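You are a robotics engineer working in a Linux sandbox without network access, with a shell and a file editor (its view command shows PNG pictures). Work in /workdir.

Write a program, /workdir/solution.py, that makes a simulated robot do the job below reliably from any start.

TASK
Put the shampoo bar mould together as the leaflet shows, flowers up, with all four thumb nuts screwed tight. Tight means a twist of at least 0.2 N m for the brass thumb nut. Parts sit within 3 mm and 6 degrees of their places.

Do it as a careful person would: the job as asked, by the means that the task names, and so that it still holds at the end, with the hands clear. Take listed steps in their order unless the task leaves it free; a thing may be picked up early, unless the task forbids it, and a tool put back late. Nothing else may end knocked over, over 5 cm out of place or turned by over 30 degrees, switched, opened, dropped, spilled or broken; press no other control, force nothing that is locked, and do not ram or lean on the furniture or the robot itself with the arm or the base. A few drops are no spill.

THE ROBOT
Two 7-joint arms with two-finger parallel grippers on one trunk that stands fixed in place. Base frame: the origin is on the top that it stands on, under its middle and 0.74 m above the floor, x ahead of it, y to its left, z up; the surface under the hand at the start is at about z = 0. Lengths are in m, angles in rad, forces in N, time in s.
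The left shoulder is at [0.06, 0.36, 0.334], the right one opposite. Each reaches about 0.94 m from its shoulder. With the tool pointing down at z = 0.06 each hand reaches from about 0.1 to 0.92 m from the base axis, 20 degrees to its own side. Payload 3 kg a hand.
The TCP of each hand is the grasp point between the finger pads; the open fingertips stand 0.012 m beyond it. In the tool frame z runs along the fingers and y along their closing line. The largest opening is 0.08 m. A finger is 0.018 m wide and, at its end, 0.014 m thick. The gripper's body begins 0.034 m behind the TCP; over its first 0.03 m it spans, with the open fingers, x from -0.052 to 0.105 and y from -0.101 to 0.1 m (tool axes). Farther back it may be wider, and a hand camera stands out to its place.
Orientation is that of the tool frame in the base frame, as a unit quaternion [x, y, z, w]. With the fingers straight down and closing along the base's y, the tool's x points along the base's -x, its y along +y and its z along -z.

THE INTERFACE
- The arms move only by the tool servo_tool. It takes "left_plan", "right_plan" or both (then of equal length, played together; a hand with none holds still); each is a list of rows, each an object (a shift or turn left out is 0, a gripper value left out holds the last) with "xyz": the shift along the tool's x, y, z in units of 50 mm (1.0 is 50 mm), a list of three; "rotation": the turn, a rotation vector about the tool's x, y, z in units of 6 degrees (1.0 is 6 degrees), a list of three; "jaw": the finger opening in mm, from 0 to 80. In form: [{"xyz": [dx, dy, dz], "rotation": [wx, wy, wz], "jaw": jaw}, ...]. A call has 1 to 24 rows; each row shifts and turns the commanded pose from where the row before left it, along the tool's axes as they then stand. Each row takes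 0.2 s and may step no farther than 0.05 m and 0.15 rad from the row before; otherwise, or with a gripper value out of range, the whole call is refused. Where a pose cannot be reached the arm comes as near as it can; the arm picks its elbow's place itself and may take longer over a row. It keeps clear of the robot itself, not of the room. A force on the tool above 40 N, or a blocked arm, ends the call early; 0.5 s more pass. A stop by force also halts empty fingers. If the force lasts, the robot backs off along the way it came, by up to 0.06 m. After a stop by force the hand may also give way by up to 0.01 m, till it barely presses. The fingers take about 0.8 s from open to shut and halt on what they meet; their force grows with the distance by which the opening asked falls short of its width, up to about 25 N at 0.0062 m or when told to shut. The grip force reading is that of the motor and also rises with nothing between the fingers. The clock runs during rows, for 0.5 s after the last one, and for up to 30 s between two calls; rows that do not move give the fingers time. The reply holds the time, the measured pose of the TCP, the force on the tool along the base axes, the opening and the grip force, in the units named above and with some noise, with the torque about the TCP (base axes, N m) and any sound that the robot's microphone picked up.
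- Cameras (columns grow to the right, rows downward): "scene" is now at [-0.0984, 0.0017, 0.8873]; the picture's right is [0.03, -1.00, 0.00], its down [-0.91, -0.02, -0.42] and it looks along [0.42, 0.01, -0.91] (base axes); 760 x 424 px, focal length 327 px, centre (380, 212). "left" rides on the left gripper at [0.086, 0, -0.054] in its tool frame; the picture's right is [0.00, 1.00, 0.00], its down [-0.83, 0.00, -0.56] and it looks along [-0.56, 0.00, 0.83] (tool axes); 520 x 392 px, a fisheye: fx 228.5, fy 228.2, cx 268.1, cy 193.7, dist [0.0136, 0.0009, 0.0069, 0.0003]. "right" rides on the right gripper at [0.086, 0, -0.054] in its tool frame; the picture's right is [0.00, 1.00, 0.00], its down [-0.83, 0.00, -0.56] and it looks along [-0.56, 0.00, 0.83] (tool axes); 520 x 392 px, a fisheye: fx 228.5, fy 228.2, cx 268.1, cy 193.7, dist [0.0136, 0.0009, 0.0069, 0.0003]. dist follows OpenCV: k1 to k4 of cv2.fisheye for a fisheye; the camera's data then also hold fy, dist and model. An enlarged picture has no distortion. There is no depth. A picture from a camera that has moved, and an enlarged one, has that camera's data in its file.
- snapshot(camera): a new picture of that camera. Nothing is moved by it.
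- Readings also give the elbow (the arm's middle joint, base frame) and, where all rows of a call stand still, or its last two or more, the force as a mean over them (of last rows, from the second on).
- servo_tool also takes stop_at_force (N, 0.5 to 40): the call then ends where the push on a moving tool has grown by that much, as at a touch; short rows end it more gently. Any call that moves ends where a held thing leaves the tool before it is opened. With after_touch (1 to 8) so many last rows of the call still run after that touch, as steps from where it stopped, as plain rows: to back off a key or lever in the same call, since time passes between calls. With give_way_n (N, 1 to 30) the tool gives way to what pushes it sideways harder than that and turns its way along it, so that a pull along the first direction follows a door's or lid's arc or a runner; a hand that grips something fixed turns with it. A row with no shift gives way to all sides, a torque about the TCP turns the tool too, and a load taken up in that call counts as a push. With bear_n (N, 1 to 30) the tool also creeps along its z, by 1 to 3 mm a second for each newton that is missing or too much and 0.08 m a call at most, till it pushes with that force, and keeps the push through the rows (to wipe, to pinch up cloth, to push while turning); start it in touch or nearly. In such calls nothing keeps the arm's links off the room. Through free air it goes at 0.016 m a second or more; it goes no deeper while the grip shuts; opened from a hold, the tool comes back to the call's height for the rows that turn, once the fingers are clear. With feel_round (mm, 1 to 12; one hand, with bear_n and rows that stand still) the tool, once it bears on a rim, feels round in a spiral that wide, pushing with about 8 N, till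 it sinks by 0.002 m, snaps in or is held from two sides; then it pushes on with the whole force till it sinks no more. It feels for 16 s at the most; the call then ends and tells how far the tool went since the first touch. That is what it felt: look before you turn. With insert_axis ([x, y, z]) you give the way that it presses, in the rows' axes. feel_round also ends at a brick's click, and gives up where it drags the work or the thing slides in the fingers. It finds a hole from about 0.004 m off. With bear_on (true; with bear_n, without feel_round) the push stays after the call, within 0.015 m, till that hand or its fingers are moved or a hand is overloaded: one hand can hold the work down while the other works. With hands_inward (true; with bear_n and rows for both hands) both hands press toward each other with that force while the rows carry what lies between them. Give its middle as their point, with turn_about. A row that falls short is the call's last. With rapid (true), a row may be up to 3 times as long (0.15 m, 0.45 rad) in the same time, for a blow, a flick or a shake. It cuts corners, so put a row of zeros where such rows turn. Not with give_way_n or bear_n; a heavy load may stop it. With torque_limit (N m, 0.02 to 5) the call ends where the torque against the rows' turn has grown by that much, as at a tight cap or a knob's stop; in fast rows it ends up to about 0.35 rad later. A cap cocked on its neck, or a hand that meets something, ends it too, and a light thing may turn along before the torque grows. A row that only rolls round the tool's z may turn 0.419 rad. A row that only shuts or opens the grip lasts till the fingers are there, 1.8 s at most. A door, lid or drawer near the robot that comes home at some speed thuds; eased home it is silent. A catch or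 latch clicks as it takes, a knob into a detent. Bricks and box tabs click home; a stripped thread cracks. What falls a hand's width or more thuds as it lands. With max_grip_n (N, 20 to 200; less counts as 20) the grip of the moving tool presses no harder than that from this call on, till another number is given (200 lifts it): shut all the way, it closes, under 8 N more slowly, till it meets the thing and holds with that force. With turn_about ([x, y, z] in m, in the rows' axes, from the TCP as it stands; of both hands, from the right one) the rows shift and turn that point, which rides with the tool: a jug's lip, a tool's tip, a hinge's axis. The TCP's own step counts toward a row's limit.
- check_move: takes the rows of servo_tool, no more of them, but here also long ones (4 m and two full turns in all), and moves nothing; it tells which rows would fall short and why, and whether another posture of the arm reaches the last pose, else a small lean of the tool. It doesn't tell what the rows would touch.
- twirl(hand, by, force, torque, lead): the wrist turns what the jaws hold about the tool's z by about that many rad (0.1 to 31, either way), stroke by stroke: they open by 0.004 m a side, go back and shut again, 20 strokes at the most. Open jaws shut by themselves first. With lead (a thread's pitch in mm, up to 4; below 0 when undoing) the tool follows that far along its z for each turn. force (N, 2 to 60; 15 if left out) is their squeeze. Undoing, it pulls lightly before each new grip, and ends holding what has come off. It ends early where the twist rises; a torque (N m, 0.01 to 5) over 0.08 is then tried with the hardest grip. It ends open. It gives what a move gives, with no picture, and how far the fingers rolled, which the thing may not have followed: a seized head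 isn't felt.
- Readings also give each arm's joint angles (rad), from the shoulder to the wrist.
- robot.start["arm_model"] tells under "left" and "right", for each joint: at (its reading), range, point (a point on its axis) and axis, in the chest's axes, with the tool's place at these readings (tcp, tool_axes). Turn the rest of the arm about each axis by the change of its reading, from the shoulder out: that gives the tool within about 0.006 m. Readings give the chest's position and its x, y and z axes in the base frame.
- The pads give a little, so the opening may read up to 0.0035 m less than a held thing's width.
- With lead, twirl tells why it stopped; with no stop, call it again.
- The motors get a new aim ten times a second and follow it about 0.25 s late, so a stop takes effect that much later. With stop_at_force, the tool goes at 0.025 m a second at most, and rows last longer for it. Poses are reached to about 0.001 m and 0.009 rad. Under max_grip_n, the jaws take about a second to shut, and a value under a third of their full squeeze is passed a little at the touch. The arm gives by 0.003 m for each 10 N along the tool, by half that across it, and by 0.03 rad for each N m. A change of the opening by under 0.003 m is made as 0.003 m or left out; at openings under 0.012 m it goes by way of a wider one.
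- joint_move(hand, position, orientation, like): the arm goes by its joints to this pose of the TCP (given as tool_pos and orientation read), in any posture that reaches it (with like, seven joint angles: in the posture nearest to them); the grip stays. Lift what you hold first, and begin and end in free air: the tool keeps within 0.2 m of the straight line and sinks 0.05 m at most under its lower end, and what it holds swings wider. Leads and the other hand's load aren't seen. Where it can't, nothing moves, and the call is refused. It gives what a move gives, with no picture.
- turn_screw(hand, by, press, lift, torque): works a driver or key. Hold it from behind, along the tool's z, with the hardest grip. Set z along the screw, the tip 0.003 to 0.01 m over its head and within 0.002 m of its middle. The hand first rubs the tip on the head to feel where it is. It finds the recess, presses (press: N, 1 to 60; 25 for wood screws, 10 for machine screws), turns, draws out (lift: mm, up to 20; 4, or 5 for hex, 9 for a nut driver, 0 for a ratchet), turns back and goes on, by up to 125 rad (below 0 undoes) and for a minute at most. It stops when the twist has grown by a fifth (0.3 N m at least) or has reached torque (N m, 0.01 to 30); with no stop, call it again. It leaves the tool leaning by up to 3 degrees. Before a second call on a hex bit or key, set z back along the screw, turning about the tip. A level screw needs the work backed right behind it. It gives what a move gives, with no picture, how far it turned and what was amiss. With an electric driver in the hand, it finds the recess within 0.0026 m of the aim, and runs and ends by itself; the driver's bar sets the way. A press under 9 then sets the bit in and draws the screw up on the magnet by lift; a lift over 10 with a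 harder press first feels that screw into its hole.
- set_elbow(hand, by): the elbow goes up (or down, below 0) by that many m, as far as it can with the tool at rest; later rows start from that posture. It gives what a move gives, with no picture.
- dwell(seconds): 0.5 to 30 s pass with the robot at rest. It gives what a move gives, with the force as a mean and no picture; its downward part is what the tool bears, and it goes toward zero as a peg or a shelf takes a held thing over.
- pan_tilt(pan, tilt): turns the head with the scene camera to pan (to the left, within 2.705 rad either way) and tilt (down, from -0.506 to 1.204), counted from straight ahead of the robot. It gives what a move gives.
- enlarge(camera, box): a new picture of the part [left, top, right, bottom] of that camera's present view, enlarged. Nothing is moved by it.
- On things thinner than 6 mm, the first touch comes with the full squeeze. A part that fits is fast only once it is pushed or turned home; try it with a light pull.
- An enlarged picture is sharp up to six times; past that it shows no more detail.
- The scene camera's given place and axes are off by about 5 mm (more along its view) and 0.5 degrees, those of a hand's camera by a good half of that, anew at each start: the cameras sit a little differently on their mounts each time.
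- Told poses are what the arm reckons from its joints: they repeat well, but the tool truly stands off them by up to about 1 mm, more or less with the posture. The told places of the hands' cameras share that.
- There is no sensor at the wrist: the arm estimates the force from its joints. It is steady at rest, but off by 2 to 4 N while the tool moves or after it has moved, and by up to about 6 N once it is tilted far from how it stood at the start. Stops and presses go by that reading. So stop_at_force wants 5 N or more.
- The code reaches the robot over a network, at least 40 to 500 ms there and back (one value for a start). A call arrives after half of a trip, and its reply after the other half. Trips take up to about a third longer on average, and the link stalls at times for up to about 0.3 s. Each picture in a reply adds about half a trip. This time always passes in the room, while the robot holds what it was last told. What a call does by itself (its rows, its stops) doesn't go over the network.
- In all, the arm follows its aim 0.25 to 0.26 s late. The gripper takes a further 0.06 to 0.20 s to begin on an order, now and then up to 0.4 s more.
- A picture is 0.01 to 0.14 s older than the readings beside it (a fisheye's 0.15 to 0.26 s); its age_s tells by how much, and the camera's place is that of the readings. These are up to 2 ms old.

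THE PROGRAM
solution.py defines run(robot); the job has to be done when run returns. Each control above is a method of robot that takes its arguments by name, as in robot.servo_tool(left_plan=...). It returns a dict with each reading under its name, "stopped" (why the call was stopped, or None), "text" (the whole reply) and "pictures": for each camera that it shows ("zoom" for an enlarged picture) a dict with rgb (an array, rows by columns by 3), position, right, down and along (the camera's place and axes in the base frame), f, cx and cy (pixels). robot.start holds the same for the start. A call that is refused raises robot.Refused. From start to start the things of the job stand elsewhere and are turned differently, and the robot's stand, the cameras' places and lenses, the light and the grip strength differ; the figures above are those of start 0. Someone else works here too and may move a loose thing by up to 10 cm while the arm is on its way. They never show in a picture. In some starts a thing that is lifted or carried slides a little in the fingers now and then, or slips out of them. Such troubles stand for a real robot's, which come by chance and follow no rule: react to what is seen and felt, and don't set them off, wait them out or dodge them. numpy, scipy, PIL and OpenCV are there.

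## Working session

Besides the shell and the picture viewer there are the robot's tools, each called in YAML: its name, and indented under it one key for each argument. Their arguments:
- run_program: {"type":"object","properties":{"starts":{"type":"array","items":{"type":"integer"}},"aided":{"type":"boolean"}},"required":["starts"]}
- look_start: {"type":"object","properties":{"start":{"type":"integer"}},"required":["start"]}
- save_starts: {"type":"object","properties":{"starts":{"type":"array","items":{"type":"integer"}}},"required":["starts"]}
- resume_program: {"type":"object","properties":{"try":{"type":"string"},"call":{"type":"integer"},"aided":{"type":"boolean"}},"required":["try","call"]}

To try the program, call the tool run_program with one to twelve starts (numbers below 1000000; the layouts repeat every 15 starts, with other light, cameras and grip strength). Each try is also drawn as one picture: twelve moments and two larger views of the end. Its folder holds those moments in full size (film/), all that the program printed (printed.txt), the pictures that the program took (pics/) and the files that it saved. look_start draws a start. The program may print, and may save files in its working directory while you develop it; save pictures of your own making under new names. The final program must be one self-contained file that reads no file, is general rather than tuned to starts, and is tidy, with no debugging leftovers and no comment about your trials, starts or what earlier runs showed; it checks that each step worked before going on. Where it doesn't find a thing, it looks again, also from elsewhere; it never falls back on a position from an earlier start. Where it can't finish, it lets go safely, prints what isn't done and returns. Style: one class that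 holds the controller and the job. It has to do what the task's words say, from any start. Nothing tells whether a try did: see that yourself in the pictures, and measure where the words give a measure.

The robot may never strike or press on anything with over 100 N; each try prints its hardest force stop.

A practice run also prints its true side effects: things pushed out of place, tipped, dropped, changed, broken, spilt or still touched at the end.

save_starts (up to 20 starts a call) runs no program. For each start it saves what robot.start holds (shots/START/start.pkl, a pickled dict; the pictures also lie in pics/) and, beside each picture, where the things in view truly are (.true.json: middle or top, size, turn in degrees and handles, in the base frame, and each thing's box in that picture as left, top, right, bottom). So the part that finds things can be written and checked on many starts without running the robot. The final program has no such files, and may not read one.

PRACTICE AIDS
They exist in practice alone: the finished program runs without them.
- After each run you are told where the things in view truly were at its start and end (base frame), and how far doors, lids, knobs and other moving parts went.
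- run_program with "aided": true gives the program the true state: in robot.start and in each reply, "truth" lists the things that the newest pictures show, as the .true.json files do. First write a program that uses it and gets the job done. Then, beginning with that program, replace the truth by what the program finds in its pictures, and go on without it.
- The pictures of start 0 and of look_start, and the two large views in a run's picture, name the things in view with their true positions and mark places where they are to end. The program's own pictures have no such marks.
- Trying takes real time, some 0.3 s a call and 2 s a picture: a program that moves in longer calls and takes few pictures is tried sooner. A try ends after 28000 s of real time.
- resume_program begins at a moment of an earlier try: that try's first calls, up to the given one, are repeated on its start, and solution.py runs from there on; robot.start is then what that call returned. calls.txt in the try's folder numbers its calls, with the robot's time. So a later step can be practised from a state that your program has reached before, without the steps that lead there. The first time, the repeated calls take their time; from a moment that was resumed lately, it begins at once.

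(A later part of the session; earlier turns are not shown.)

```bash
cd /workdir && ls && cat build.sh && wc -l src/*.py && cat src/a_geometry.py src/b_shapes.py
```

```text
build.sh
dev.py
kin.py
lib0.py
mont.py
pics
plantest.py
rect.py
runs
shots
show.py
solution.py
src
start0
t1.py
t10.py
t11.py
t12.py
t2.py
t3.py
t4.py
t5.py
t6.py
t7.py
t8.py
t9.py
tmp
#!/bin/bash
# build.sh [aided|log|final]
cd /workdir
case $1 in
 aided) cat src/[a-x]_*.py src/y_log.py src/z_aided.py > solution.py;;
 log) (cat src/[a-x]_*.py src/y_log.py; echo; echo "Job = Logged") > solution.py;;
 final) cat src/[a-x]_*.py > solution.py;;
 *) cat src/[a-x]_*.py src/y_log.py $1 > solution.py;;
esac
python -c "import ast;ast.parse(open('solution.py').read())" && wc -l solution.py
  131 src/a_geometry.py
  152 src/b_shapes.py
  213 src/c_edges.py
  154 src/d_search.py
  123 src/e_arm.py
  485 src/m_job.py
   74 src/y_log.py
   28 src/z_aided.py
 1360 total
"""Put the shampoo bar mould together as its leaflet shows.

Parts are found by their colour and outline, measured by fitting their known shapes to the
edges in the pictures, carried to their seats on the base and checked there.
"""
import functools
import itertools
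from types import SimpleNamespace as Record

import cv2
import numpy as np
from scipy.spatial.transform import Rotation

MM = 0.001
DEG = np.pi / 180
UP = np.array([0.0, 0.0, 1.0])


# ---------------------------------------------------------------- poses and boxes

def changed(record, **fields):
    return Record(**{**vars(record), **fields})


def frame(xyz=(0, 0, 0), yaw=0.0, pitch=0.0, roll=0.0):
    """A pose as a 4 x 4 matrix."""
    pose = np.eye(4)
    pose[:3, :3] = Rotation.from_euler("ZYX", [yaw, pitch, roll]).as_matrix()
    pose[:3, 3] = xyz
    return pose


def inverse(pose):
    return np.linalg.inv(pose)


def apply(pose, points):
    return np.asarray(points, float) @ pose[:3, :3].T + pose[:3, 3]


def shifted(pose, by):
    moved = pose.copy()
    moved[:3, 3] += by
    return moved


def nudged(pose, twist, axes, about):
    """The pose shifted by twist[:3] and turned by twist[3:] about a point, in the given axes."""
    turn = Rotation.from_rotvec(axes @ twist[3:]).as_matrix()
    moved = np.eye(4)
    moved[:3, :3] = turn @ pose[:3, :3]
    moved[:3, 3] = about + turn @ (pose[:3, 3] - about) + axes @ twist[:3]
    return moved


def turn_between(first, second):
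    """The rotation vector from one pose to another, in the axes that both are given in."""
    return Rotation.from_matrix(second[:3, :3] @ first[:3, :3].T).as_rotvec()


def apart(first, second, lever):
    """How far two poses differ at a point that lies the lever's length from their origin."""
    return np.linalg.norm(np.r_[(first - second)[:3, 3], lever * turn_between(first, second)])


def unit(vectors):
    return vectors / (np.linalg.norm(vectors, axis=-1, keepdims=True) + 1e-12)


def wrap(angle, period=2 * np.pi):
    return (angle + period / 2) % period - period / 2


def heading(pose):
    return np.arctan2(pose[1, 0], pose[0, 0])


def blocks(limits):
    """Boxes from rows of (x0, x1, y0, y1, z0, z1) in mm. A box is centre, half size and axes."""
    limits = np.sort(np.array(limits, float).reshape(-1, 3, 2), axis=2) * MM
    axes = np.tile(np.eye(3).ravel(), (len(limits), 1))
    return np.hstack([limits.mean(2), (limits[..., 1] - limits[..., 0]) / 2, axes])


def placed(boxes, pose, grow=0.0):
    axes = pose[:3, :3] @ boxes[:, 6:].reshape(-1, 3, 3)
    return np.hstack([apply(pose, boxes[:, :3]), boxes[:, 3:6] + grow, axes.reshape(-1, 9)])


def joined(groups):
    return np.vstack([np.zeros((0, 15))] + list(groups))


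def corners(boxes):
    signs = np.array(list(itertools.product((-1, 1), repeat=3)))
    offsets = np.einsum("bij,bkj->bki", boxes[:, 6:].reshape(-1, 3, 3), signs * boxes[:, None, 3:6])
    return boxes[:, None, :3] + offsets


def gap(first, second, far=0.03):
    """The least distance between two sets of boxes, below 0 where they overlap, at most far."""
    extent = [np.einsum("bij,bj->bi", np.abs(b[:, 6:].reshape(-1, 3, 3)), b[:, 3:6])
              for b in (first, second)]
    apart = np.abs(first[:, None, :3] - second[None, :, :3]) - extent[0][:, None] - extent[1][None]
    rows, columns = np.nonzero(apart.max(2) < far)
    if not len(rows):
        return far
    first, second = first[rows], second[columns]
    a, b = (boxes[:, 6:].reshape(-1, 3, 3).transpose(0, 2, 1) for boxes in (first, second))
    across = np.cross(a[:, :, None], b[:, None]).reshape(-1, 9, 3)
    across = np.where(np.linalg.norm(across, axis=2, keepdims=True) > 1e-4, unit(across), a[:, :1])
    axes = np.concatenate([a, b, across], axis=1)
    distance = np.abs(np.einsum("pki,pi->pk", axes, first[:, :3] - second[:, :3]))
    for sides, boxes in ((a, first), (b, second)):
        distance -= np.einsum("pkj,pj->pk", np.abs(axes @ sides.transpose(0, 2, 1)), boxes[:, 3:6])
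    return min(far, distance.max(1).min())


def hidden(points, eye, boxes):
    """Which points a box hides from the eye."""
    covered = np.zeros(len(points), bool)
    rays = points - eye
    for box in boxes:
        axes = box[6:].reshape(3, 3)
        start, step = (eye - box[:3]) @ axes, rays @ axes + 1e-12
        near, far = (-box[3:6] - start) / step, (box[3:6] - start) / step
        enter, leave = np.minimum(near, far).max(1), np.maximum(near, far).min(1)
        covered |= (enter < leave) & (enter < 1) & (leave > 0)
    return covered


# ---------------------------------------------------------------- the kit, in mm
# A part's frame lies in the middle of its underside, x along its length and z up.
# An edge sample is a row of point, direction, the normals of its two faces, the ways across
# these faces, and the radius of a round side whose outline it stands for.

SPACING = 2.0
MAT = 8.2
BOARD = 19.5
ROD_TOP = 90.0
RODS = [(x, y) for x in (-100.1, 100.1) for y in (-76.2, 76.2)]
PINS = [(x, y) for x in (-54.0, 54.0) for y in (-27.0, 27.0)]


def samples(points, along, normals, ways, radius=0.0):
    columns = [np.asarray(points) * MM, along, *normals, *(np.asarray(way) * MM for way in ways)]
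    rows = np.hstack([np.broadcast_to(column, (len(points), 3)) for column in columns])
    return np.hstack([rows, np.full((len(rows), 1), radius * MM)])


def line(start, end, normals, ways, radius=0.0):
    start, end = np.array(start, float), np.array(end, float)
    length = np.linalg.norm(end - start)
    count = int(length / SPACING) if length > 2.5 else 0
    points = start + np.outer((np.arange(count) + 0.5) / max(count, 1), end - start)
    return samples(points, unit(end - start), normals, ways, radius)


def rim(centre, radius, side, width, depth, face=1):
    """The rim of a disc (side 1) or a hole (side -1) on the top (face 1) or underside (face -1)."""
    angles = np.linspace(0, 2 * np.pi, max(16, int(2 * np.pi * radius / SPACING)), endpoint=False)
    out = np.stack([np.cos(angles), np.sin(angles), 0 * angles], 1)
    return samples(np.array(centre) + radius * out, np.cross(UP, out), (face * UP, side * out),
                   (-side * width * out, -face * depth * UP))


def post(x, y, radius, low, high):
    none = (np.zeros(3), np.zeros(3))
    return np.vstack([line((x, y, low), (x, y, high), none, none, side * radius)
                      for side in (-1, 1)])


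def prism(outline, thickness):
    """The edges of a board whose face has this outline of (x, z), running anticlockwise."""
    outline = np.insert(np.array(outline, float), 1, 0.0, axis=1)
    ahead, behind = np.roll(outline, -1, 0) - outline, np.roll(outline, 1, 0) - outline
    outward = unit(np.cross([0, 1, 0], ahead))
    half = np.array([0, thickness / 2, 0])
    edges = []
    for index, corner in enumerate(outline):
        for side in (-1, 1):
            edges.append(line(corner + side * half, corner + ahead[index] + side * half,
                              (side * unit(half), outward[index]),
                              (-min(12, np.ptp(outline[:, 2])) * outward[index], -2 * side * half)))
        edges.append(line(corner - half, corner + half, (outward[index], outward[index - 1]),
                          (ahead[index], behind[index])))
    return np.vstack(edges)


def shape(size, edges, limits):
    size = np.array(size) * MM
    return Record(size=size, middle=size * UP / 2, edges=np.vstack(edges), boxes=blocks(limits))


def panel(length, thickness, height, upper=(), lower=(), ears=(0, 0), bevel=1.5):
    """A wall or divider with notches (middle, width, depth) and ears (length, height)."""
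    def notched(notches, level, way):
        points = []
        for middle, width, depth in sorted(notches, reverse=way < 0):
            first, last = middle - way * width / 2, middle + way * width / 2
            points += [(first - way * bevel, level), (first, level + way * bevel),
                       (first, level + way * depth), (last, level + way * depth),
                       (last, level + way * bevel), (last + way * bevel, level)]
        return points

    end, body, shoulder = length / 2, length / 2 - ears[0], height - ears[1]
    side = [(body, 0), (body, shoulder), (end, shoulder)] if ears[0] else [(end, 0)]
    outline = (notched(lower, 0, 1) + side + [(end, height)] + notched(upper, height, -1)
               + [(-end, height)] + [(-x, z) for x, z in side[::-1]])
    cuts = sorted({-end, -body, body, end} | {middle + way * width / 2 for way in (-1, 1)
                                              for middle, width, _ in (*upper, *lower)})
    limits = []
    for first, last in zip(cuts, cuts[1:]):
        cut = [sum(depth for middle, width, depth in notches
                   if abs(first + last - 2 * middle) < width) for notches in (lower, upper)]
        low = shoulder if abs(first + last) > 2 * body else cut[0]
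        limits.append((first, last, -thickness / 2, thickness / 2, low, height - cut[1]))
    return shape((length, thickness, height), [prism(outline, thickness)], limits)


def slab(length, width, height):
    outline = [(-length / 2, 0), (length / 2, 0), (length / 2, height), (-length / 2, height)]
    return prism(outline, width), (-length / 2, length / 2, -width / 2, width / 2, 0, height)


def drilled(length, width, height, hole_at, radius):
    edges, limits = slab(length, width, height)
    holes = [rim((x, 0, z), radius, -1, 6, 50, face) for x in (-hole_at, hole_at)
             for z, face in ((0, -1), (height, 1))]
    return shape((length, width, height), [edges] + holes, [limits])


def mould_base():
    edges, limits = slab(236, 190, BOARD)
    rods = [post(x, y, 3, BOARD + 6, ROD_TOP - 3) for x, y in RODS]
    posts = [(x - 2, x + 2, y - 2, y + 2, BOARD, top)
             for places, top in ((RODS, ROD_TOP), (PINS, BOARD + 10)) for x, y in places]
    return shape((236, 190, BOARD), [edges] + rods, [limits] + posts)


def thumb_nut():
    rims = [rim((0, 0, z), radius, side, 8, 50, face) for radius, side in ((11.4, 1), (3.3, -1))
            for z, face in ((0, -1), (14, 1))]
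    return shape((26, 26, 14), rims, [(-10.5, 10.5, -4, 4, 0, 14), (-4, 4, -10.5, 10.5, 0, 14),
                                      (-8, 8, -8, 8, 0, 14)])


SHAPES = {
    "base": mould_base(),
    "flower plate": drilled(156, 48, 9.6, 54, 3.5),
    "short wall": panel(152, 12, 51, upper=[(-58.2, 13.2, 23.3), (0, 5, 16), (58.2, 13.2, 23.3)]),
    "long wall": panel(220, 12, 46.3, upper=[(-27, 5, 15.6), (27, 5, 15.6)],
                       lower=[(-85.15, 13.2, 23.3), (85.15, 13.2, 23.3)]),
    "long divider": panel(182, 4, 45.8, upper=[(-27, 5, 18.5), (27, 5, 18.5)], ears=(12.7, 15.1)),
    "short divider": panel(128, 4, 35, lower=[(0, 5, 17.5)], ears=(12.8, 14.4)),
    "clamp bar": drilled(176, 20, 12, 76.2, 3.75),
    "thumb nut": thumb_nut(),
}


def on_mat(pose):
    """The pose laid level on the mat."""
    return frame([*pose[:2, 3], MAT * MM], heading(pose))


def seat(kind, x, y, level, yaw, entry, drop=0.0):
    """A part's place on the base, the height over it where the part first meets its guides, and
    how far it may be left to slide down them."""
    return Record(kind=kind, pose=frame(np.array([x, y, BOARD + level]) * MM, yaw * DEG),
                  entry=entry * MM, drop=drop * MM)


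SEATS = [
    *(seat("flower plate", 0, y, 0, 0, 10, 6.5) for y in (-27, 27)),
    *(seat("short wall", x, 0, -5, 90, 15) for x in (-85.15, 85.15)),
    *(seat("long wall", 0, y, 0, 0, 46) for y in (-58.2, 58.2)),
    seat("long divider", 0, 0, 0, 0, 46),
    *(seat("short divider", x, 0, 10.2, 90, 36) for x in (-27, 27)),
    *(seat("clamp bar", x, 0, 46.3, 90, 24.2) for x in (-100.1, 100.1)),
    *(seat("thumb nut", x, y, 58.3, 0, 12.2) for x, y in RODS),
]
```

```bash
cd /workdir && cat src/c_edges.py src/d_search.py
```

```text
# ---------------------------------------------------------------- measuring with edges

COLOUR_AXES = np.array([[0.45, 0.9, 0.55], [0.75, -0.9, 0.55], [0.35, 0.0, -1.1]], np.float32)
STEP = 0.5


def make_lens(picture):
    return Record(pose=camera_pose(picture), dist=picture.get("dist"),
                  size=np.array(picture["rgb"].shape[1::-1]),
                  focal=np.array([picture["f"], picture.get("fy", picture["f"])]),
                  centre=np.array([picture["cx"], picture["cy"]]) - 0.5)


def make_view(picture):
    """A picture with its camera, prepared for finding edges."""
    smooth = cv2.GaussianBlur(np.asarray(picture["rgb"], np.float32), (0, 0), 0.8)
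    mixed = smooth @ COLOUR_AXES
    lit = cv2.blur(smooth.max(2), (9, 9)) > 8
    grain = np.median(np.linalg.norm(np.diff(mixed, axis=1), axis=2)[lit[:, 1:]])
    usable = cv2.erode(lit.astype(np.uint8), np.ones((9, 9)), borderValue=0) > 0
    return changed(make_lens(picture), rgb=smooth, mixed=mixed, grain=max(grain, 0.5),
                   usable=usable, screens=joined([]))


def project(view, points):
    """Pixel coordinates of points in the base frame; far outside for those behind the camera."""
    local = (points - view.pose[:3, 3]) @ view.pose[:3, :3]
    if view.dist is None:
        scale = 1 / np.maximum(local[..., 2], 1e-4)
    else:
        radius = np.hypot(local[..., 0], local[..., 1]) + 1e-9
        angle = np.arctan2(radius, local[..., 2])
        scale = angle * np.polyval([*view.dist[::-1], 1], angle ** 2) / radius
    return local[..., :2] * scale[..., None] * view.focal + view.centre


def in_sight(view, pixels):
    column, row = np.moveaxis(np.clip(pixels, 0, view.size - 1).round().astype(int), -1, 0)
    return view.usable[row, column]


def read(image, pixels):
    """The image's values at an array of pixel coordinates with at least one row."""
    pixels = pixels.astype(np.float32)
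    return cv2.remap(image, pixels[..., 0], pixels[..., 1], cv2.INTER_LINEAR,
                     borderMode=cv2.BORDER_REPLICATE)


def visible_edges(view, members, screens):
    """Where the view should show clean edges of the members, a list of (shape, pose)."""
    eye = view.pose[:3, 3]
    found = []
    for index, (form, pose) in enumerate(members):
        vectors = form.edges[:, :18].reshape(-1, 6, 3) @ pose[:3, :3].T
        radius = form.edges[:, 18:]
        points = vectors[:, 0] + pose[:3, 3]
        points += radius * unit(np.cross(vectors[:, 1], eye - points))
        facing = np.einsum("nfi,ni->nf", vectors[:, 2:4], eye - points) > 0
        pixels = project(view, points)
        keep = (facing.any(1) | (radius[:, 0] != 0)) & in_sight(view, pixels)
        points, vectors, facing, pixels = points[keep], vectors[keep], facing[keep], pixels[keep]
        slope = np.stack([project(view, points + 1e-5 * axis) - pixels for axis in np.eye(3)], 2)
        along = np.einsum("nui,ni->nu", slope, vectors[:, 1]) / 1e-5
        normal = unit(along[:, ::-1] * [1, -1])
        pull = np.einsum("nu,nui->ni", normal, slope) / 1e-5
        widths = np.abs(np.einsum("nfi,ni->nf", vectors[:, 4:6], pull))
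        blurred = (facing & (widths > 0.5) & (widths < 2.5)).any(1)
        others = [placed(other.boxes, at, 0.8 * MM)
                  for number, (other, at) in enumerate(members) if number != index]
        cover = joined([placed(form.boxes, pose, -0.25 * MM), screens, view.screens] + others)
        keep = ~blurred & ~hidden(points, eye, cover)
        weight = np.minimum(1, np.linalg.norm(along, axis=1) * SPACING * MM / 3)
        found.append(np.column_stack([points, pixels, normal, pull, weight,
                                      np.full(len(points), index), ~facing.all(1)])[keep])
    found = np.vstack(found)
    return Record(points=found[:, :3], pixels=found[:, 3:5], normal=found[:, 5:7],
                  pull=found[:, 7:10], weight=found[:, 10], member=found[:, 11],
                  outline=found[:, 12] > 0)


def contrast(view, edges, reach):
    """How much of an edge the picture shows at each step across each sample, in units of grain."""
    offsets = np.arange(-reach - STEP, reach + 1.5 * STEP, STEP)
    if not len(edges.pixels):
        return np.zeros((0, len(offsets) - 2))
    track = edges.pixels[:, None] + offsets[:, None] * edges.normal[:, None]
    along = 1.5 * edges.normal[:, None, ::-1] * [1, -1]
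    before, middle, after = (read(view.mixed, track + side * along) for side in (-1, 0, 1))
    mean = (before + middle + after) / 3
    across = np.linalg.norm(mean[:, 2:] - mean[:, :-2], axis=2) / (2 * STEP)
    lengthwise = np.linalg.norm(after - before, axis=2)[:, 1:-1] / 3
    return np.maximum(across - 0.7 * lengthwise, 0) / view.grain * in_sight(view, track[:, 1:-1])


def certainty(strength):
    return strength ** 2 / (strength ** 2 + 3.0 ** 2)


def nearest_edges(view, edges, reach):
    """For each sample, the offset of the likeliest edge in pixels and how sure that edge is."""
    profile = contrast(view, edges, reach)
    offsets = np.arange(-reach, reach + STEP / 2, STEP)[1:-1]
    before, middle, after = profile[:, :-2], profile[:, 1:-1], profile[:, 2:]
    peaks = np.where((middle > before) & (middle >= after), middle, 0)
    best = (np.sqrt(peaks) * np.exp(-(offsets / reach) ** 2)).argmax(1)
    before, middle, after, peak = (values[np.arange(len(best)), best]
                                   for values in (before, middle, after, peaks))
    fine = np.clip((after - before) / (2 * (2 * middle - before - after) + 1e-9), -0.5, 0.5)
    return offsets[best] + STEP * fine, certainty(peak)


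def leverage(edges, axes, about):
    """Pixels that each sample moves across its edge for each component of a twist."""
    return np.hstack([edges.pull @ axes, np.cross(edges.points - about, edges.pull) @ axes])


def best_twist(profile, rates, weight, doubt):
    """The twist within the doubt that lays the samples on the most edges, by random search."""
    generator = np.random.default_rng(0)
    rows, middle = np.arange(len(profile)), profile.shape[1] // 2
    padded = np.pad(certainty(profile), ((0, 0), (1, 1))).astype(np.float32)
    seeds, width = np.zeros((1, 6)), 1.0
    for blur in (5.0, 3.0, 2.0, 1.0):
        table = cv2.GaussianBlur(padded, (0, 1), blur)
        tries = seeds[generator.integers(len(seeds), size=1200)]
        tries = np.vstack([seeds, tries + generator.normal(size=tries.shape) * doubt * width])
        columns = np.clip((tries @ rates.T / STEP).round().astype(int) + middle + 1,
                          0, padded.shape[1] - 1)
        score = table[rows, columns] @ weight * (1 - 0.006 * ((tries / doubt) ** 2).sum(1))
        seeds, width = tries[np.argsort(-score)[:12]], width * 0.35
    return seeds[0]


def spread(across, up, tilt, turn):
    """How far a pose may be off, from mm and degrees."""
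    return np.array([across * MM, across * MM, up * MM, tilt * DEG, tilt * DEG, turn * DEG])


def fit(views, members, pose, doubt, screens=(), axes=np.eye(3), rough=True):
    """Fit the pose of a rigid group of members, each a (shape, pose in the group), to the views.

    The doubt says how far the pose may be off, along and about the axes.
    """
    doubt, screens = np.array(doubt, float), joined(screens)
    middle = apply(members[0][1], members[0][0].middle)
    drift = np.zeros(6)

    def edges_in(view):
        return visible_edges(view, [(form, pose @ at) for form, at in members], screens)

    for scale in (1.0, 0.4) if rough else ():
        seen = [edges_in(view) for view in views]
        rates = np.vstack([leverage(edges, axes, apply(pose, middle)) for edges in seen])
        if len(rates) < 8:
            break
        reach = int(np.clip(2.5 * scale * np.linalg.norm(rates * doubt, axis=1).mean(), 4, 70))
        profile = np.vstack([contrast(view, edges, reach) for view, edges in zip(views, seen)])
        weight = np.concatenate([edges.weight for edges in seen])
        thin = slice(None, None, len(rates) // 500 + 1)
        twist = best_twist(profile[thin], rates[thin], weight[thin], doubt * scale)
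        pose, drift = nudged(pose, twist, axes, apply(pose, middle)), drift + twist
    for reach in (4, 3, 2.5, 2.5):
        seen = [edges_in(view) for view in views]
        rates = np.vstack([leverage(edges, axes, apply(pose, middle)) for edges in seen])
        offset, sure = np.hstack([nearest_edges(view, edges, reach)
                                  for view, edges in zip(views, seen)])
        weight = np.concatenate([edges.weight for edges in seen])
        twist, knowledge = robust_step(rates, offset, weight * sure, reach / 4, drift, doubt)
        pose, drift = nudged(pose, twist, axes, apply(pose, middle)), drift + twist
    agree = sure * (np.abs(offset - rates @ twist) < 1.2)
    share = weight[:, None] * rates ** 2
    return Record(pose=pose, amount=weight.sum(), support=agree @ weight / (weight.sum() + 1e-9),
                  by_axis=agree @ share / (share.sum(0) + 1e-9),
                  error=np.sqrt(np.diag(np.linalg.inv(knowledge))))


def robust_step(rates, offset, weight, tolerance, drift, doubt):
    """The step that best explains the offsets, with outliers damped and the doubt as a prior."""
    step = np.zeros(len(doubt))
    for _ in range(5):
        trust = weight / (1 + ((offset - rates @ step) / tolerance) ** 2)
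        knowledge = rates.T @ (rates * trust[:, None]) + np.diag(doubt ** -2.0)
        step = np.linalg.solve(knowledge, rates.T @ (trust * offset) - drift / doubt ** 2)
    return step, knowledge


def fit_mount(views, members, pose, screens):
    """The correction of a hand camera's told pose that makes its views of one thing agree."""
    doubt = np.array([4 * MM] * 3 + [0.5 * DEG] * 3
                      + [20 * MM, 20 * MM, 0.05 * MM, 0.05 * DEG, 0.05 * DEG, 5 * DEG])
    fits = [fit([view], members, pose, spread(5, 3, 0.3, 1.5), screens) for view in views]
    seen = [visible_edges(view, [(form, found.pose @ at) for form, at in members], joined(screens))
            for view, found in zip(views, fits)]
    matches = [nearest_edges(view, edges, 2.5) for view, edges in zip(views, seen)]
    weight = np.concatenate([edges.weight * sure for edges, (_, sure) in zip(seen, matches)])
    mount, drift = np.eye(4), np.zeros(12)
    for tolerance in (20, 3, 1, 0.7):
        rates, misses = [], []
        for view, found, edges, (offset, _) in zip(views, fits, seen, matches):
            camera = changed(view, pose=view.pose @ mount)
            now = Record(pull=edges.pull, points=apply(pose @ inverse(found.pose), edges.points))
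            misses.append(offset + ((edges.pixels - project(camera, now.points)) * edges.normal).sum(1))
            rates.append(np.hstack([-leverage(now, camera.pose[:3, :3], camera.pose[:3, 3]),
                                    leverage(now, np.eye(3), pose[:3, 3])]))
        rates, misses = np.vstack(rates), np.concatenate(misses)
        step, _ = robust_step(rates, misses, weight, tolerance, drift, doubt)
        mount = mount @ nudged(np.eye(4), step[:6], np.eye(3), np.zeros(3))
        pose, drift = nudged(pose, step[6:], np.eye(3), pose[:3, 3]), drift + step
    agree = np.abs(misses - rates @ step) < 1.2
    return Record(mount=mount, pose=pose, agreement=agree @ weight / (weight.sum() + 1e-9),
                  support=min(found.support for found in fits))




# ---------------------------------------------------------------- finding things by colour
# A colour is log(red / green), log(blue / green) and log(green), each less that of the mat.

CELL = 2 * MM
BENCH = np.stack(np.meshgrid(np.arange(-0.02, 0.64, CELL), np.arange(-0.56, 0.66, CELL),
                             indexing="ij"), -1)
COLOURS = {
    "mat": ((0.0, 0.0, -0.05), (0.025, 0.04, 0.4)),
    "table": ((0.18, -0.14, 0.3), (0.03, 0.05, 0.4)),
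    "light wood": ((0.37, -0.35, 0.0), (0.05, 0.08, 0.4)),
    "dark wood": ((0.39, -0.18, -0.75), (0.07, 0.09, 0.35)),
    "pink": ((0.58, 0.19, 0.0), (0.12, 0.08, 0.4)),
    "pale": ((0.105, 0.025, 0.35), (0.04, 0.045, 0.4)),
    "brass": ((0.39, -1.25, -0.3), (0.1, 0.3, 0.5)),
}
PAINT = {"base": "light wood", "flower plate": "pink", "short wall": "dark wood",
         "long wall": "light wood", "thumb nut": "brass", "clamp bar": "pale",
         "long divider": "pale", "short divider": "pale", "leaflet": "pale"}


def colours_at(views, points):
    """The colour that one camera's views show at a grid of points; NaN where none shows it."""
    total, count = np.zeros(points.shape, np.float32), np.zeros(points.shape[:2] + (1,), np.float32)
    for view in views:
        pixels = project(view, points)
        shown = np.all((pixels > 0) & (pixels < view.size - 1), axis=-1) & in_sight(view, pixels)
        total += read(view.rgb, pixels) * shown[..., None]
        count += shown[..., None]
    red, green, blue = np.moveaxis(np.log(total / np.where(count > 0, count, np.nan) + 4), -1, 0)
    return np.stack([red - green, blue - green, green], -1)


def level(height):
    return np.dstack([BENCH, np.full(BENCH.shape[:2], height)])


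def mat_colour(views):
    """The mat's colour in these views: that of the greenest of the large surfaces."""
    colours = colours_at(views, level(MAT * MM)[::3, ::3]).reshape(-1, 3)
    colours = colours[np.isfinite(colours[:, 0])]
    seeds = colours[::len(colours) // 400 + 1]
    alike = np.all(np.abs(seeds[:, None, :2] - colours[:, :2]) < (0.025, 0.05), axis=2)
    counts = alike.sum(1)
    large = counts > 0.15 * counts.max()
    greenest = large & (seeds[:, 0] < seeds[large, 0].min() + 0.04)
    return np.median(colours[alike[np.argmax(counts * greenest)]], axis=0)


def materials(colours):
    """For each name in COLOURS, how likely each of the colours is to show it."""
    likely = {name: np.exp(-0.5 * (((np.nan_to_num(colours, nan=9) - mean) / width) ** 2).sum(-1))
              for name, (mean, width) in COLOURS.items()}
    total = sum(likely.values()) + 0.002
    return {name: (value / total).astype(np.float32) for name, value in likely.items()}


def make_sight(views):
    """One camera's views of the bench, with maps of the materials at any height."""
    mat = mat_colour(views)

    def at(points):
        return materials(colours_at(views, points) - mat)

    return Record(views=views, at=at, chart=functools.cache(lambda height: at(level(height))))


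def find_mat(sight):
    """The mat's pose and size, or None."""
    area = cv2.morphologyEx((sight.chart(MAT * MM)["mat"] > 0.5).astype(np.uint8), cv2.MORPH_OPEN,
                            np.ones((7, 7)))
    if area.mean() < 0.03:
        return None
    centre, size, angle = cv2.minAreaRect((BENCH[area > 0] / MM).astype(np.float32))
    return Record(pose=frame([*np.array(centre) * MM, 0], angle * DEG), half=np.array(size) * MM / 2)


def matches(chart, size, count):
    """The level poses where a rectangle of this size covers the chart best and stands out of it."""
    half, border = np.array(size[:2]) / 2, 6 * MM
    reach = int((np.linalg.norm(half) + 2 * border) / CELL)
    offsets = np.stack(np.mgrid[-reach:reach + 1, -reach:reach + 1], -1) * CELL
    padded = np.pad(chart, reach)
    yaws = np.arange(0, np.pi, 3 * DEG if half[0] > 20 * MM else np.pi)
    best, best_yaw = np.full(chart.shape, -1.0), np.zeros(chart.shape)
    for yaw in yaws:
        outside = (np.abs(offsets @ frame(yaw=yaw)[:2, :2]) - half).max(-1)
        inside = np.clip(0.5 - outside / CELL, 0, 1)
        ring = (outside > CELL) & (outside < CELL + border)
        kernel = (inside / inside.sum() - 0.7 * ring / ring.sum()).astype(np.float32)
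        score = cv2.matchTemplate(padded, kernel, cv2.TM_CCORR)
        best, best_yaw = np.maximum(score, best), np.where(score > best, yaw, best_yaw)
    poses = []
    while len(poses) < count and best.max() > 0.2:
        cell = np.unravel_index(best.argmax(), best.shape)
        poses.append(frame([*BENCH[cell], 0], best_yaw[cell]))
        local = np.abs((BENCH - BENCH[cell]) @ poses[-1][:2, :2])
        best[np.all(local < np.maximum(half, 9 * MM), axis=-1)] = -1
    return poses


def resting_poses(form, pose, mat):
    """How a thing may rest at this place: on the mat, on the table or tipped over the mat's edge."""
    centre = apply(pose, form.middle)
    local = apply(inverse(mat.pose), centre)[:2]
    side = np.argmax(np.abs(local) - mat.half)
    beyond, outward = abs(local[side]) - mat.half[side], np.sign(local[side]) * mat.pose[:3, side]
    flat = frame(centre * [1, 1, 0], heading(pose))
    extent = (corners(placed(form.boxes, flat)) @ outward).max() - centre @ outward
    margin, poses = 6 * MM, []
    if beyond < margin:
        poses.append(shifted(flat, MAT * MM * UP))
    if beyond > extent - margin:
        poses.append(flat)
    if -margin < beyond < extent + margin:
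        tilt = np.arcsin(min(MAT * MM / (extent + np.clip(beyond, MM, extent)), 0.65))
        tipped = nudged(flat, np.r_[0, 0, 0, tilt * np.cross(UP, outward)], np.eye(3),
                        apply(flat, form.middle))
        poses.append(shifted(tipped, -corners(placed(form.boxes, tipped))[..., 2].min() * UP))
    return poses


def tilt_of(pose):
    return np.arccos(min(pose[2, 2], 1))


def fit_resting(views, form, pose, mat, across, screens):
    """The best fit of a thing that lies about near this pose."""
    fits = []
    for start in resting_poses(form, pose, mat):
        tipped = tilt_of(start) > 0.1 * DEG
        doubt = spread(across, 1 if tipped else 0.4, tilt_of(start) / DEG / 6 + 0.4, 2)
        fits.append(fit(views, [(form, np.eye(4))], start, doubt, screens))
    return max(fits, key=lambda found: found.support)


def paint_share(sight, kind, pose):
    """The share of a thing's top that shows its colour at this pose."""
    form = SHAPES[kind]
    shares = np.stack(np.mgrid[-0.4:0.4:9j, -0.3:0.3:3j, 1:1:1j], -1)[:, :, 0]
    return sight.at(apply(pose, shares * form.size))[PAINT[kind]].mean()


def find_things(sight, kind, count, mat, screens):
    """The likeliest fits of a kind of thing on the bench, with a score each."""
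    form = SHAPES[kind]
    foot = sight.chart(MAT * MM)
    top = sight.chart(round(MAT * MM + form.size[2] - MM, 3))
    chart = np.minimum(top[PAINT[kind]], 1 - foot["mat"] - foot["table"])
    fits = [fit_resting(sight.views, form, pose, mat, 3, screens)
            for pose in matches(chart, form.size, count)]
    return [Record(kind=kind, pose=found.pose, support=found.support, amount=found.amount,
                   paint=paint_share(sight, kind, found.pose)) for found in fits]
```

```bash
cd /workdir && cat src/e_arm.py src/y_log.py src/z_aided.py
```

```text
# ---------------------------------------------------------------- the arms

HANDS = ("left", "right")
DOWNWARD = np.diag([-1.0, 1.0, -1.0, 1.0])
FINGERTIP = 12 * MM
WIDE_OPEN = 80 * MM
JOINT_MARGIN = np.array([0.1, 0.1, 1.8, 0.02, 1.6, 0.1, 0.15])
HEAD_POST = blocks([(-27, 27, -27, 27, 0, 450), (-48, 48, -48, 48, 0, 20)])
PEDESTAL = blocks([(-150, 70, -92, 92, 0, 25), (-110, 55, -58, 58, 25, 145),
                   (-48, 48, -48, 48, 145, 300)])
PALM = blocks([(-20, 20, -92, 92, -110, -34), (-19, 19, -102, 102, -115, -42),
               (-53, -30, -17, 17, -86, -47), (76, 113, -17, 17, -85, -47),
               (30, 90, -8, 8, -100, -68), (-25, 25, -92, 92, -155, -115),
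               (-42, 42, -42, 42, -280, -95)])


def other(hand):
    return HANDS[1 - HANDS.index(hand)]


@functools.cache
def fingers(opening):
    """The two fingers in the tool frame."""
    inner = opening / 2 / MM
    return blocks([(-wide, wide, side * inner, side * (inner + thick), low, high)
                   for wide, thick, low, high in ((9, 14, -4, 12), (10, 19, -12, -4),
                                                  (10.5, 27, -34, -12)) for side in (-1, 1)])


def pose_of(axes, position):
    pose = frame(position)
    pose[:3, :3] = Rotation.from_matrix(np.array(axes).T).as_matrix()
    return pose


def camera_pose(picture):
    return pose_of([picture["right"], picture["down"], picture["along"]], picture["position"])


def make_arm(start, hand):
    """An arm's joints and its camera's told mount, from what the robot says at the start."""
    model, chest = start["arm_model"][hand], pose_of(start["chest axes"], start["chest position"])
    tool = chest @ pose_of(model["tool_axes"], model["tcp"])
    points, limits = apply(chest, model["point"]), np.array(model["range"]).T
    side, lens = np.sign(points[1, 1]), make_lens(start["pictures"][hand])
    told = shifted(tool, np.array(start[hand + "_tool_pos"]) - tool[:3, 3])
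    return Record(side=side, zero=np.array(model["at"]), points=points, tool=tool,
                  axes=unit(np.array(model["axis"]) @ chest[:3, :3].T),
                  low=limits[0] + JOINT_MARGIN, high=limits[1] - JOINT_MARGIN,
                  pedestal=placed(PEDESTAL, frame(points[1] * [1, 1, 0])),
                  rest=frame(points[1] + [0.36, side * 0.05, 0.26], side * 10 * DEG) @ DOWNWARD,
                  aim=told, lens=lens, camera=inverse(told) @ lens.pose, mount=np.eye(4))


def forward(arm, angles):
    """The tool's pose and each joint's point and axis at these joint angles."""
    turns = Rotation.from_rotvec(arm.axes * (angles - arm.zero)[:, None]).as_matrix()
    turn, shift, points, axes = np.eye(3), np.zeros(3), [], []
    for point, axis, step in zip(arm.points, arm.axes, turns):
        points.append(turn @ point + shift)
        axes.append(turn @ axis)
        turn = turn @ step
        shift = points[-1] - turn @ point
    pose = np.eye(4)
    pose[:3, :3], pose[:3, 3] = turn, shift
    return pose @ arm.tool, np.array(points), np.array(axes)


def posture(arm, tool):
    """Joint angles that reach the pose with the elbow up, or None."""
    wrist = apply(tool, [0, 0, -0.2]) - arm.points[1]
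    bearing = np.arctan2(wrist[1], wrist[0])
    middle = (arm.low[6] + arm.high[6]) / 2
    roll = middle + wrap(arm.side * (heading(tool @ DOWNWARD) - bearing) - middle)
    angles = np.array([-arm.side * bearing, 0.3, 0, 2.2, 0, 0.65, roll])
    for _ in range(16):
        pose, points, axes = forward(arm, angles)
        miss = np.r_[tool[:3, 3] - pose[:3, 3], 0.3 * turn_between(pose, tool)]
        if np.linalg.norm(miss) < 2e-4:
            bent = angles[3] > 0.7
            return angles if bent and np.all((angles > arm.low) & (angles < arm.high)) else None
        rates = np.vstack([np.cross(axes, pose[:3, 3] - points).T, 0.3 * axes.T])
        step = rates.T @ np.linalg.solve(rates @ rates.T + 1e-4 * np.eye(6), miss)
        angles = angles + step * min(1, 0.5 / np.abs(step).max())
    return None


def limbs(arm, angles):
    """Boxes for the shoulder, the upper arm, the elbow, the forearm and the wrist."""
    _, points, axes = forward(arm, angles)
    boxes = []
    for first, last, hinge, reach, wide in ((1, 3, 1, 0, 0.115), (1, 3, 1, 1, 0.05),
                                            (3, 5, 3, 0, 0.11), (3, 5, 5, 1, 0.05),
                                            (5, 6, 5, 1, 0.045)):
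        span = points[last] - points[first]
        thin = unit(np.cross(span, axes[hinge]))
        sides = np.column_stack([unit(span), np.cross(thin, unit(span)), thin])
        boxes.append(np.r_[points[first] + reach * span / 2,
                           reach * np.linalg.norm(span) / 2 + 0.045, wide, 0.045, sides.ravel()])
    return np.array(boxes)


@functools.cache
def grips(kind):
    """Ways to hold a part from above, the plainest first. A grip's pose is the tool's in the part."""
    length, width, height = SHAPES[kind].size / MM
    levels = {2.5: 0, 5.0: 1} if height < 20 else {height - 18: 0, height - 12: 1, height - 8: 2}
    rolls = (0, -6, 6, -9, 9) if width < 6 else (0,)
    if kind == "thumb nut":
        offsets, turns, pitches = (0,), range(0, 360, 20), (0, -15, 15, -25, 25, -35, 35)
    else:
        spans = (0, 14, 27, 42, length / 2 - 24, length / 2 - 8, length / 2)
        offsets = sorted({side * span for span in spans for side in (-1, 1)})
        turns, pitches = (0, 180), (0, -12, 12, -24, 24)
    found = []
    for offset, level, turn, pitch, roll in itertools.product(offsets, levels, turns, pitches, rolls):
        tip = np.array([offset, 0, level + 9 * abs(np.sin(pitch * DEG))]) * MM
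        pose = frame(tip, turn * DEG, pitch * DEG) @ DOWNWARD @ frame([0, 0, -FINGERTIP])
        found.append(Record(pose=pose, roll=roll * DEG, offset=offset * MM, pitch=pitch * DEG,
                            cost=abs(offset) / 20 + levels[level] + abs(pitch) / 6 + abs(roll) / 4))
    return sorted(found, key=lambda grip: grip.cost)




# ================================================================ development only
import pickle, traceback, time as _time, sys
np.set_printoptions(precision=1, suppress=True, linewidth=220)
LOG = open("log.txt", "w")
def log(*a):
    print(*a, file=LOG, flush=True)
def six(T): return np.r_[T[:3, 3] * 1000, np.degrees(Rotation.from_matrix(T[:3, :3]).as_euler("ZYX"))]
NAMES = {"mould base": "base", "brass thumb nut": "thumb nut"}
COUNT = Record(calls=0, views=0, fits=[], truth=None)
_make_view, _fit = make_view, fit
def make_view(picture):
    view = _make_view(picture)
    view.number = COUNT.views = COUNT.views + 1
    pickle.dump({**{k: v for k, v in picture.items() if k != "rgb"}, "jpg": cv2.imencode(".png", np.asarray(picture["rgb"]))[1], "truth": COUNT.truth}, open("v%03d.pkl" % view.number, "wb"))
    return view
def kind_of(form): return next((k for k, v in SHAPES.items() if v is form), "?")
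def fit(views, members, pose, doubt, screens=(), axes=np.eye(3), rough=True):
    r = _fit(views, members, pose, doubt, screens, axes, rough)
    if sys._getframe(1).f_code.co_name in QUIET: return r
    kind = kind_of(members[0][0])
    COUNT.fits.append(dict(views=[(v.number, v.pose, v.screens) for v in views], members=[(kind_of(f), a) for f, a in members], pose=pose, doubt=doubt, screens=list(screens), axes=axes, rough=rough, result=r.pose))
    d = np.r_[axes.T @ (r.pose[:3, 3] - pose[:3, 3]) * 1000, np.degrees(axes.T @ turn_between(pose, r.pose))]
    t = ""
    c = apply(r.pose, members[0][0].middle)
    th = [x for x in COUNT.truth or () if NAMES.get(x["name"], x["name"]) == kind]
    if th:
        x = min(th, key=lambda x: np.linalg.norm(c - x["centre"]))
        t = "truth-est %s yaw %.1f tilt %s" % ((x["centre"] - c) * 1000, wrap(x["yaw"] - heading(r.pose) / DEG, 180), x["tilt"])
    log("    fit#%d v%s %s %s d %s sup %.2f n %.0f" % (len(COUNT.fits) - 1, [v.number for v in views], kind, six(r.pose), d, r.support, r.amount), t)
    return r
QUIET = set()

class Logged(MouldAssembler):
    def call(self, control, **a):
        try:
            r = super().call(control, **a)
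        except RuntimeError as e:
            log("  REFUSED", e); raise
        COUNT.calls += 1
        if r.get("truth") is not None and r.get("pictures"): COUNT.truth = r["truth"]
        h = a.get("hand") or next((h for h in HANDS if h + "_plan" in a), None)
        if h:
            extra = {k: v for k, v in a.items() if k not in ("hand", "position", "orientation", "like") and "plan" not in k}
            t = r["text"]
            log("  %d %.1fs %s %s %s w %.1f F %s T %s %s %s" % (COUNT.calls, r["time"], control[:5], h[0], six(self.tool(h) @ DOWNWARD), self.opening(h) * 1000, np.array(r[h + "_contact_force"]), np.round(r[h + "_wrist_torque"], 2).tolist(), extra or "", "STOP " + r["stopped"][:150] if r["stopped"] else ""))
            odd = [l for l in t.split("\n") if l and not l.startswith(("left_", "right_", "time", "chest", "head", "truth", "right joints", "left joints", "hardest", "stops so", "stopped in"))]
            if odd: log("      |", " / ".join(odd)[:600])
        return r
    def take(self, plan):
        log("TAKE", plan.part.kind, six(plan.part.pose), plan.hand, "grip", six(plan.grip.pose @ DOWNWARD), "roll %.0f cost %.1f open %.0f/%.0f drop %.1f" % (plan.grip.roll / DEG, plan.cost, plan.pick.opening / MM, plan.put.opening / MM, plan.put.height / MM))
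        super().take(plan)
    def fill(self, seat):
        t = _time.time()
        try:
            super().fill(seat)
        except RuntimeError as e:
            log("MISHAP", e, [(x["name"], x["centre"], x["yaw"], x["tilt"]) for x in COUNT.truth or () if NAMES.get(x["name"], x["name"]) == seat.kind]); print("mishap at call", COUNT.calls, e); raise
        finally:
            pickle.dump(COUNT.fits, open("fits.pkl", "wb"))
            log("FILL", seat.kind, "filled", len(self.filled), "real %.0f s" % (_time.time() - t))
    def calibrate(self, hand):
        super().calibrate(hand)
        log("MOUNT", hand, six(self.arms[hand].mount), six(self.base))

def run(robot):
    job = Job(robot)
    try:
        job.work()
    except Exception:
        print(traceback.format_exc()[-700:])
    print("filled", len(job.filled), "calls", COUNT.calls, "views", COUNT.views, "time", job.reading["time"])
    pickle.dump(COUNT.fits, open("fits.pkl", "wb"))

class Job(Logged):
    def survey(self):
        truth = self.call("snapshot", camera="scene")["truth"]
        self.loose = []
        for t in truth:
            kind = NAMES.get(t["name"], t["name"])
            if kind not in SHAPES: continue
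            pose = frame([*t["centre"][:2], t["foot_top_z"][0]], t["yaw"] * DEG)
            if kind == "base":
                self.base = pose; self.base[2, 3] = 0.0082
            else:
                self.loose.append(Record(kind=kind, pose=pose))
        for seat in self.filled:
            at = (self.base @ seat.pose)[:3, 3]
            self.loose = [p for p in self.loose if not (p.kind == seat.kind and np.linalg.norm(p.pose[:3, 3] - at) < 0.005)]
        if self.room is None:
            d = next(p for p in self.loose if p.kind == "long divider")
            s = frame((d.pose[:3, 3] - [0.493, 0.11, 0]) * [1, 1, 0])
            mat = placed(blocks([(200, 520, -290, 510, 0, 8.2)]), s)
            leaflet = placed(blocks([(0, 305, -215, 215, -20, 0)]), s @ frame([0.529, 0.11, 0], 0, -60 * DEG))
            holders = joined(placed(blocks([(-45, 45, -10, 10, 0, 10)]), p.pose) for p in self.loose if "divider" in p.kind)
            def carries(boxes):
                c = apply(inverse(s), corners(boxes).reshape(-1, 3))
                return c[:, 0].min() > 0.205 and c[:, 0].max() < 0.5 and c[:, 1].min() > -0.285 and c[:, 1].max() < 0.5
            self.room = Record(bench=joined([mat, blocks([(-500, 1000, -1000, 1000, -50, 0)])]), holders=holders,
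                               fixtures=joined([leaflet, holders, blocks([(-500, 1000, -600, -535, 0, 1000)])]), carries=carries,
                               spots=[apply(s, [x, y, 0.0082]) for x in np.arange(0.23, 0.5, 0.04) for y in np.arange(-0.26, 0.5, 0.04)])
```

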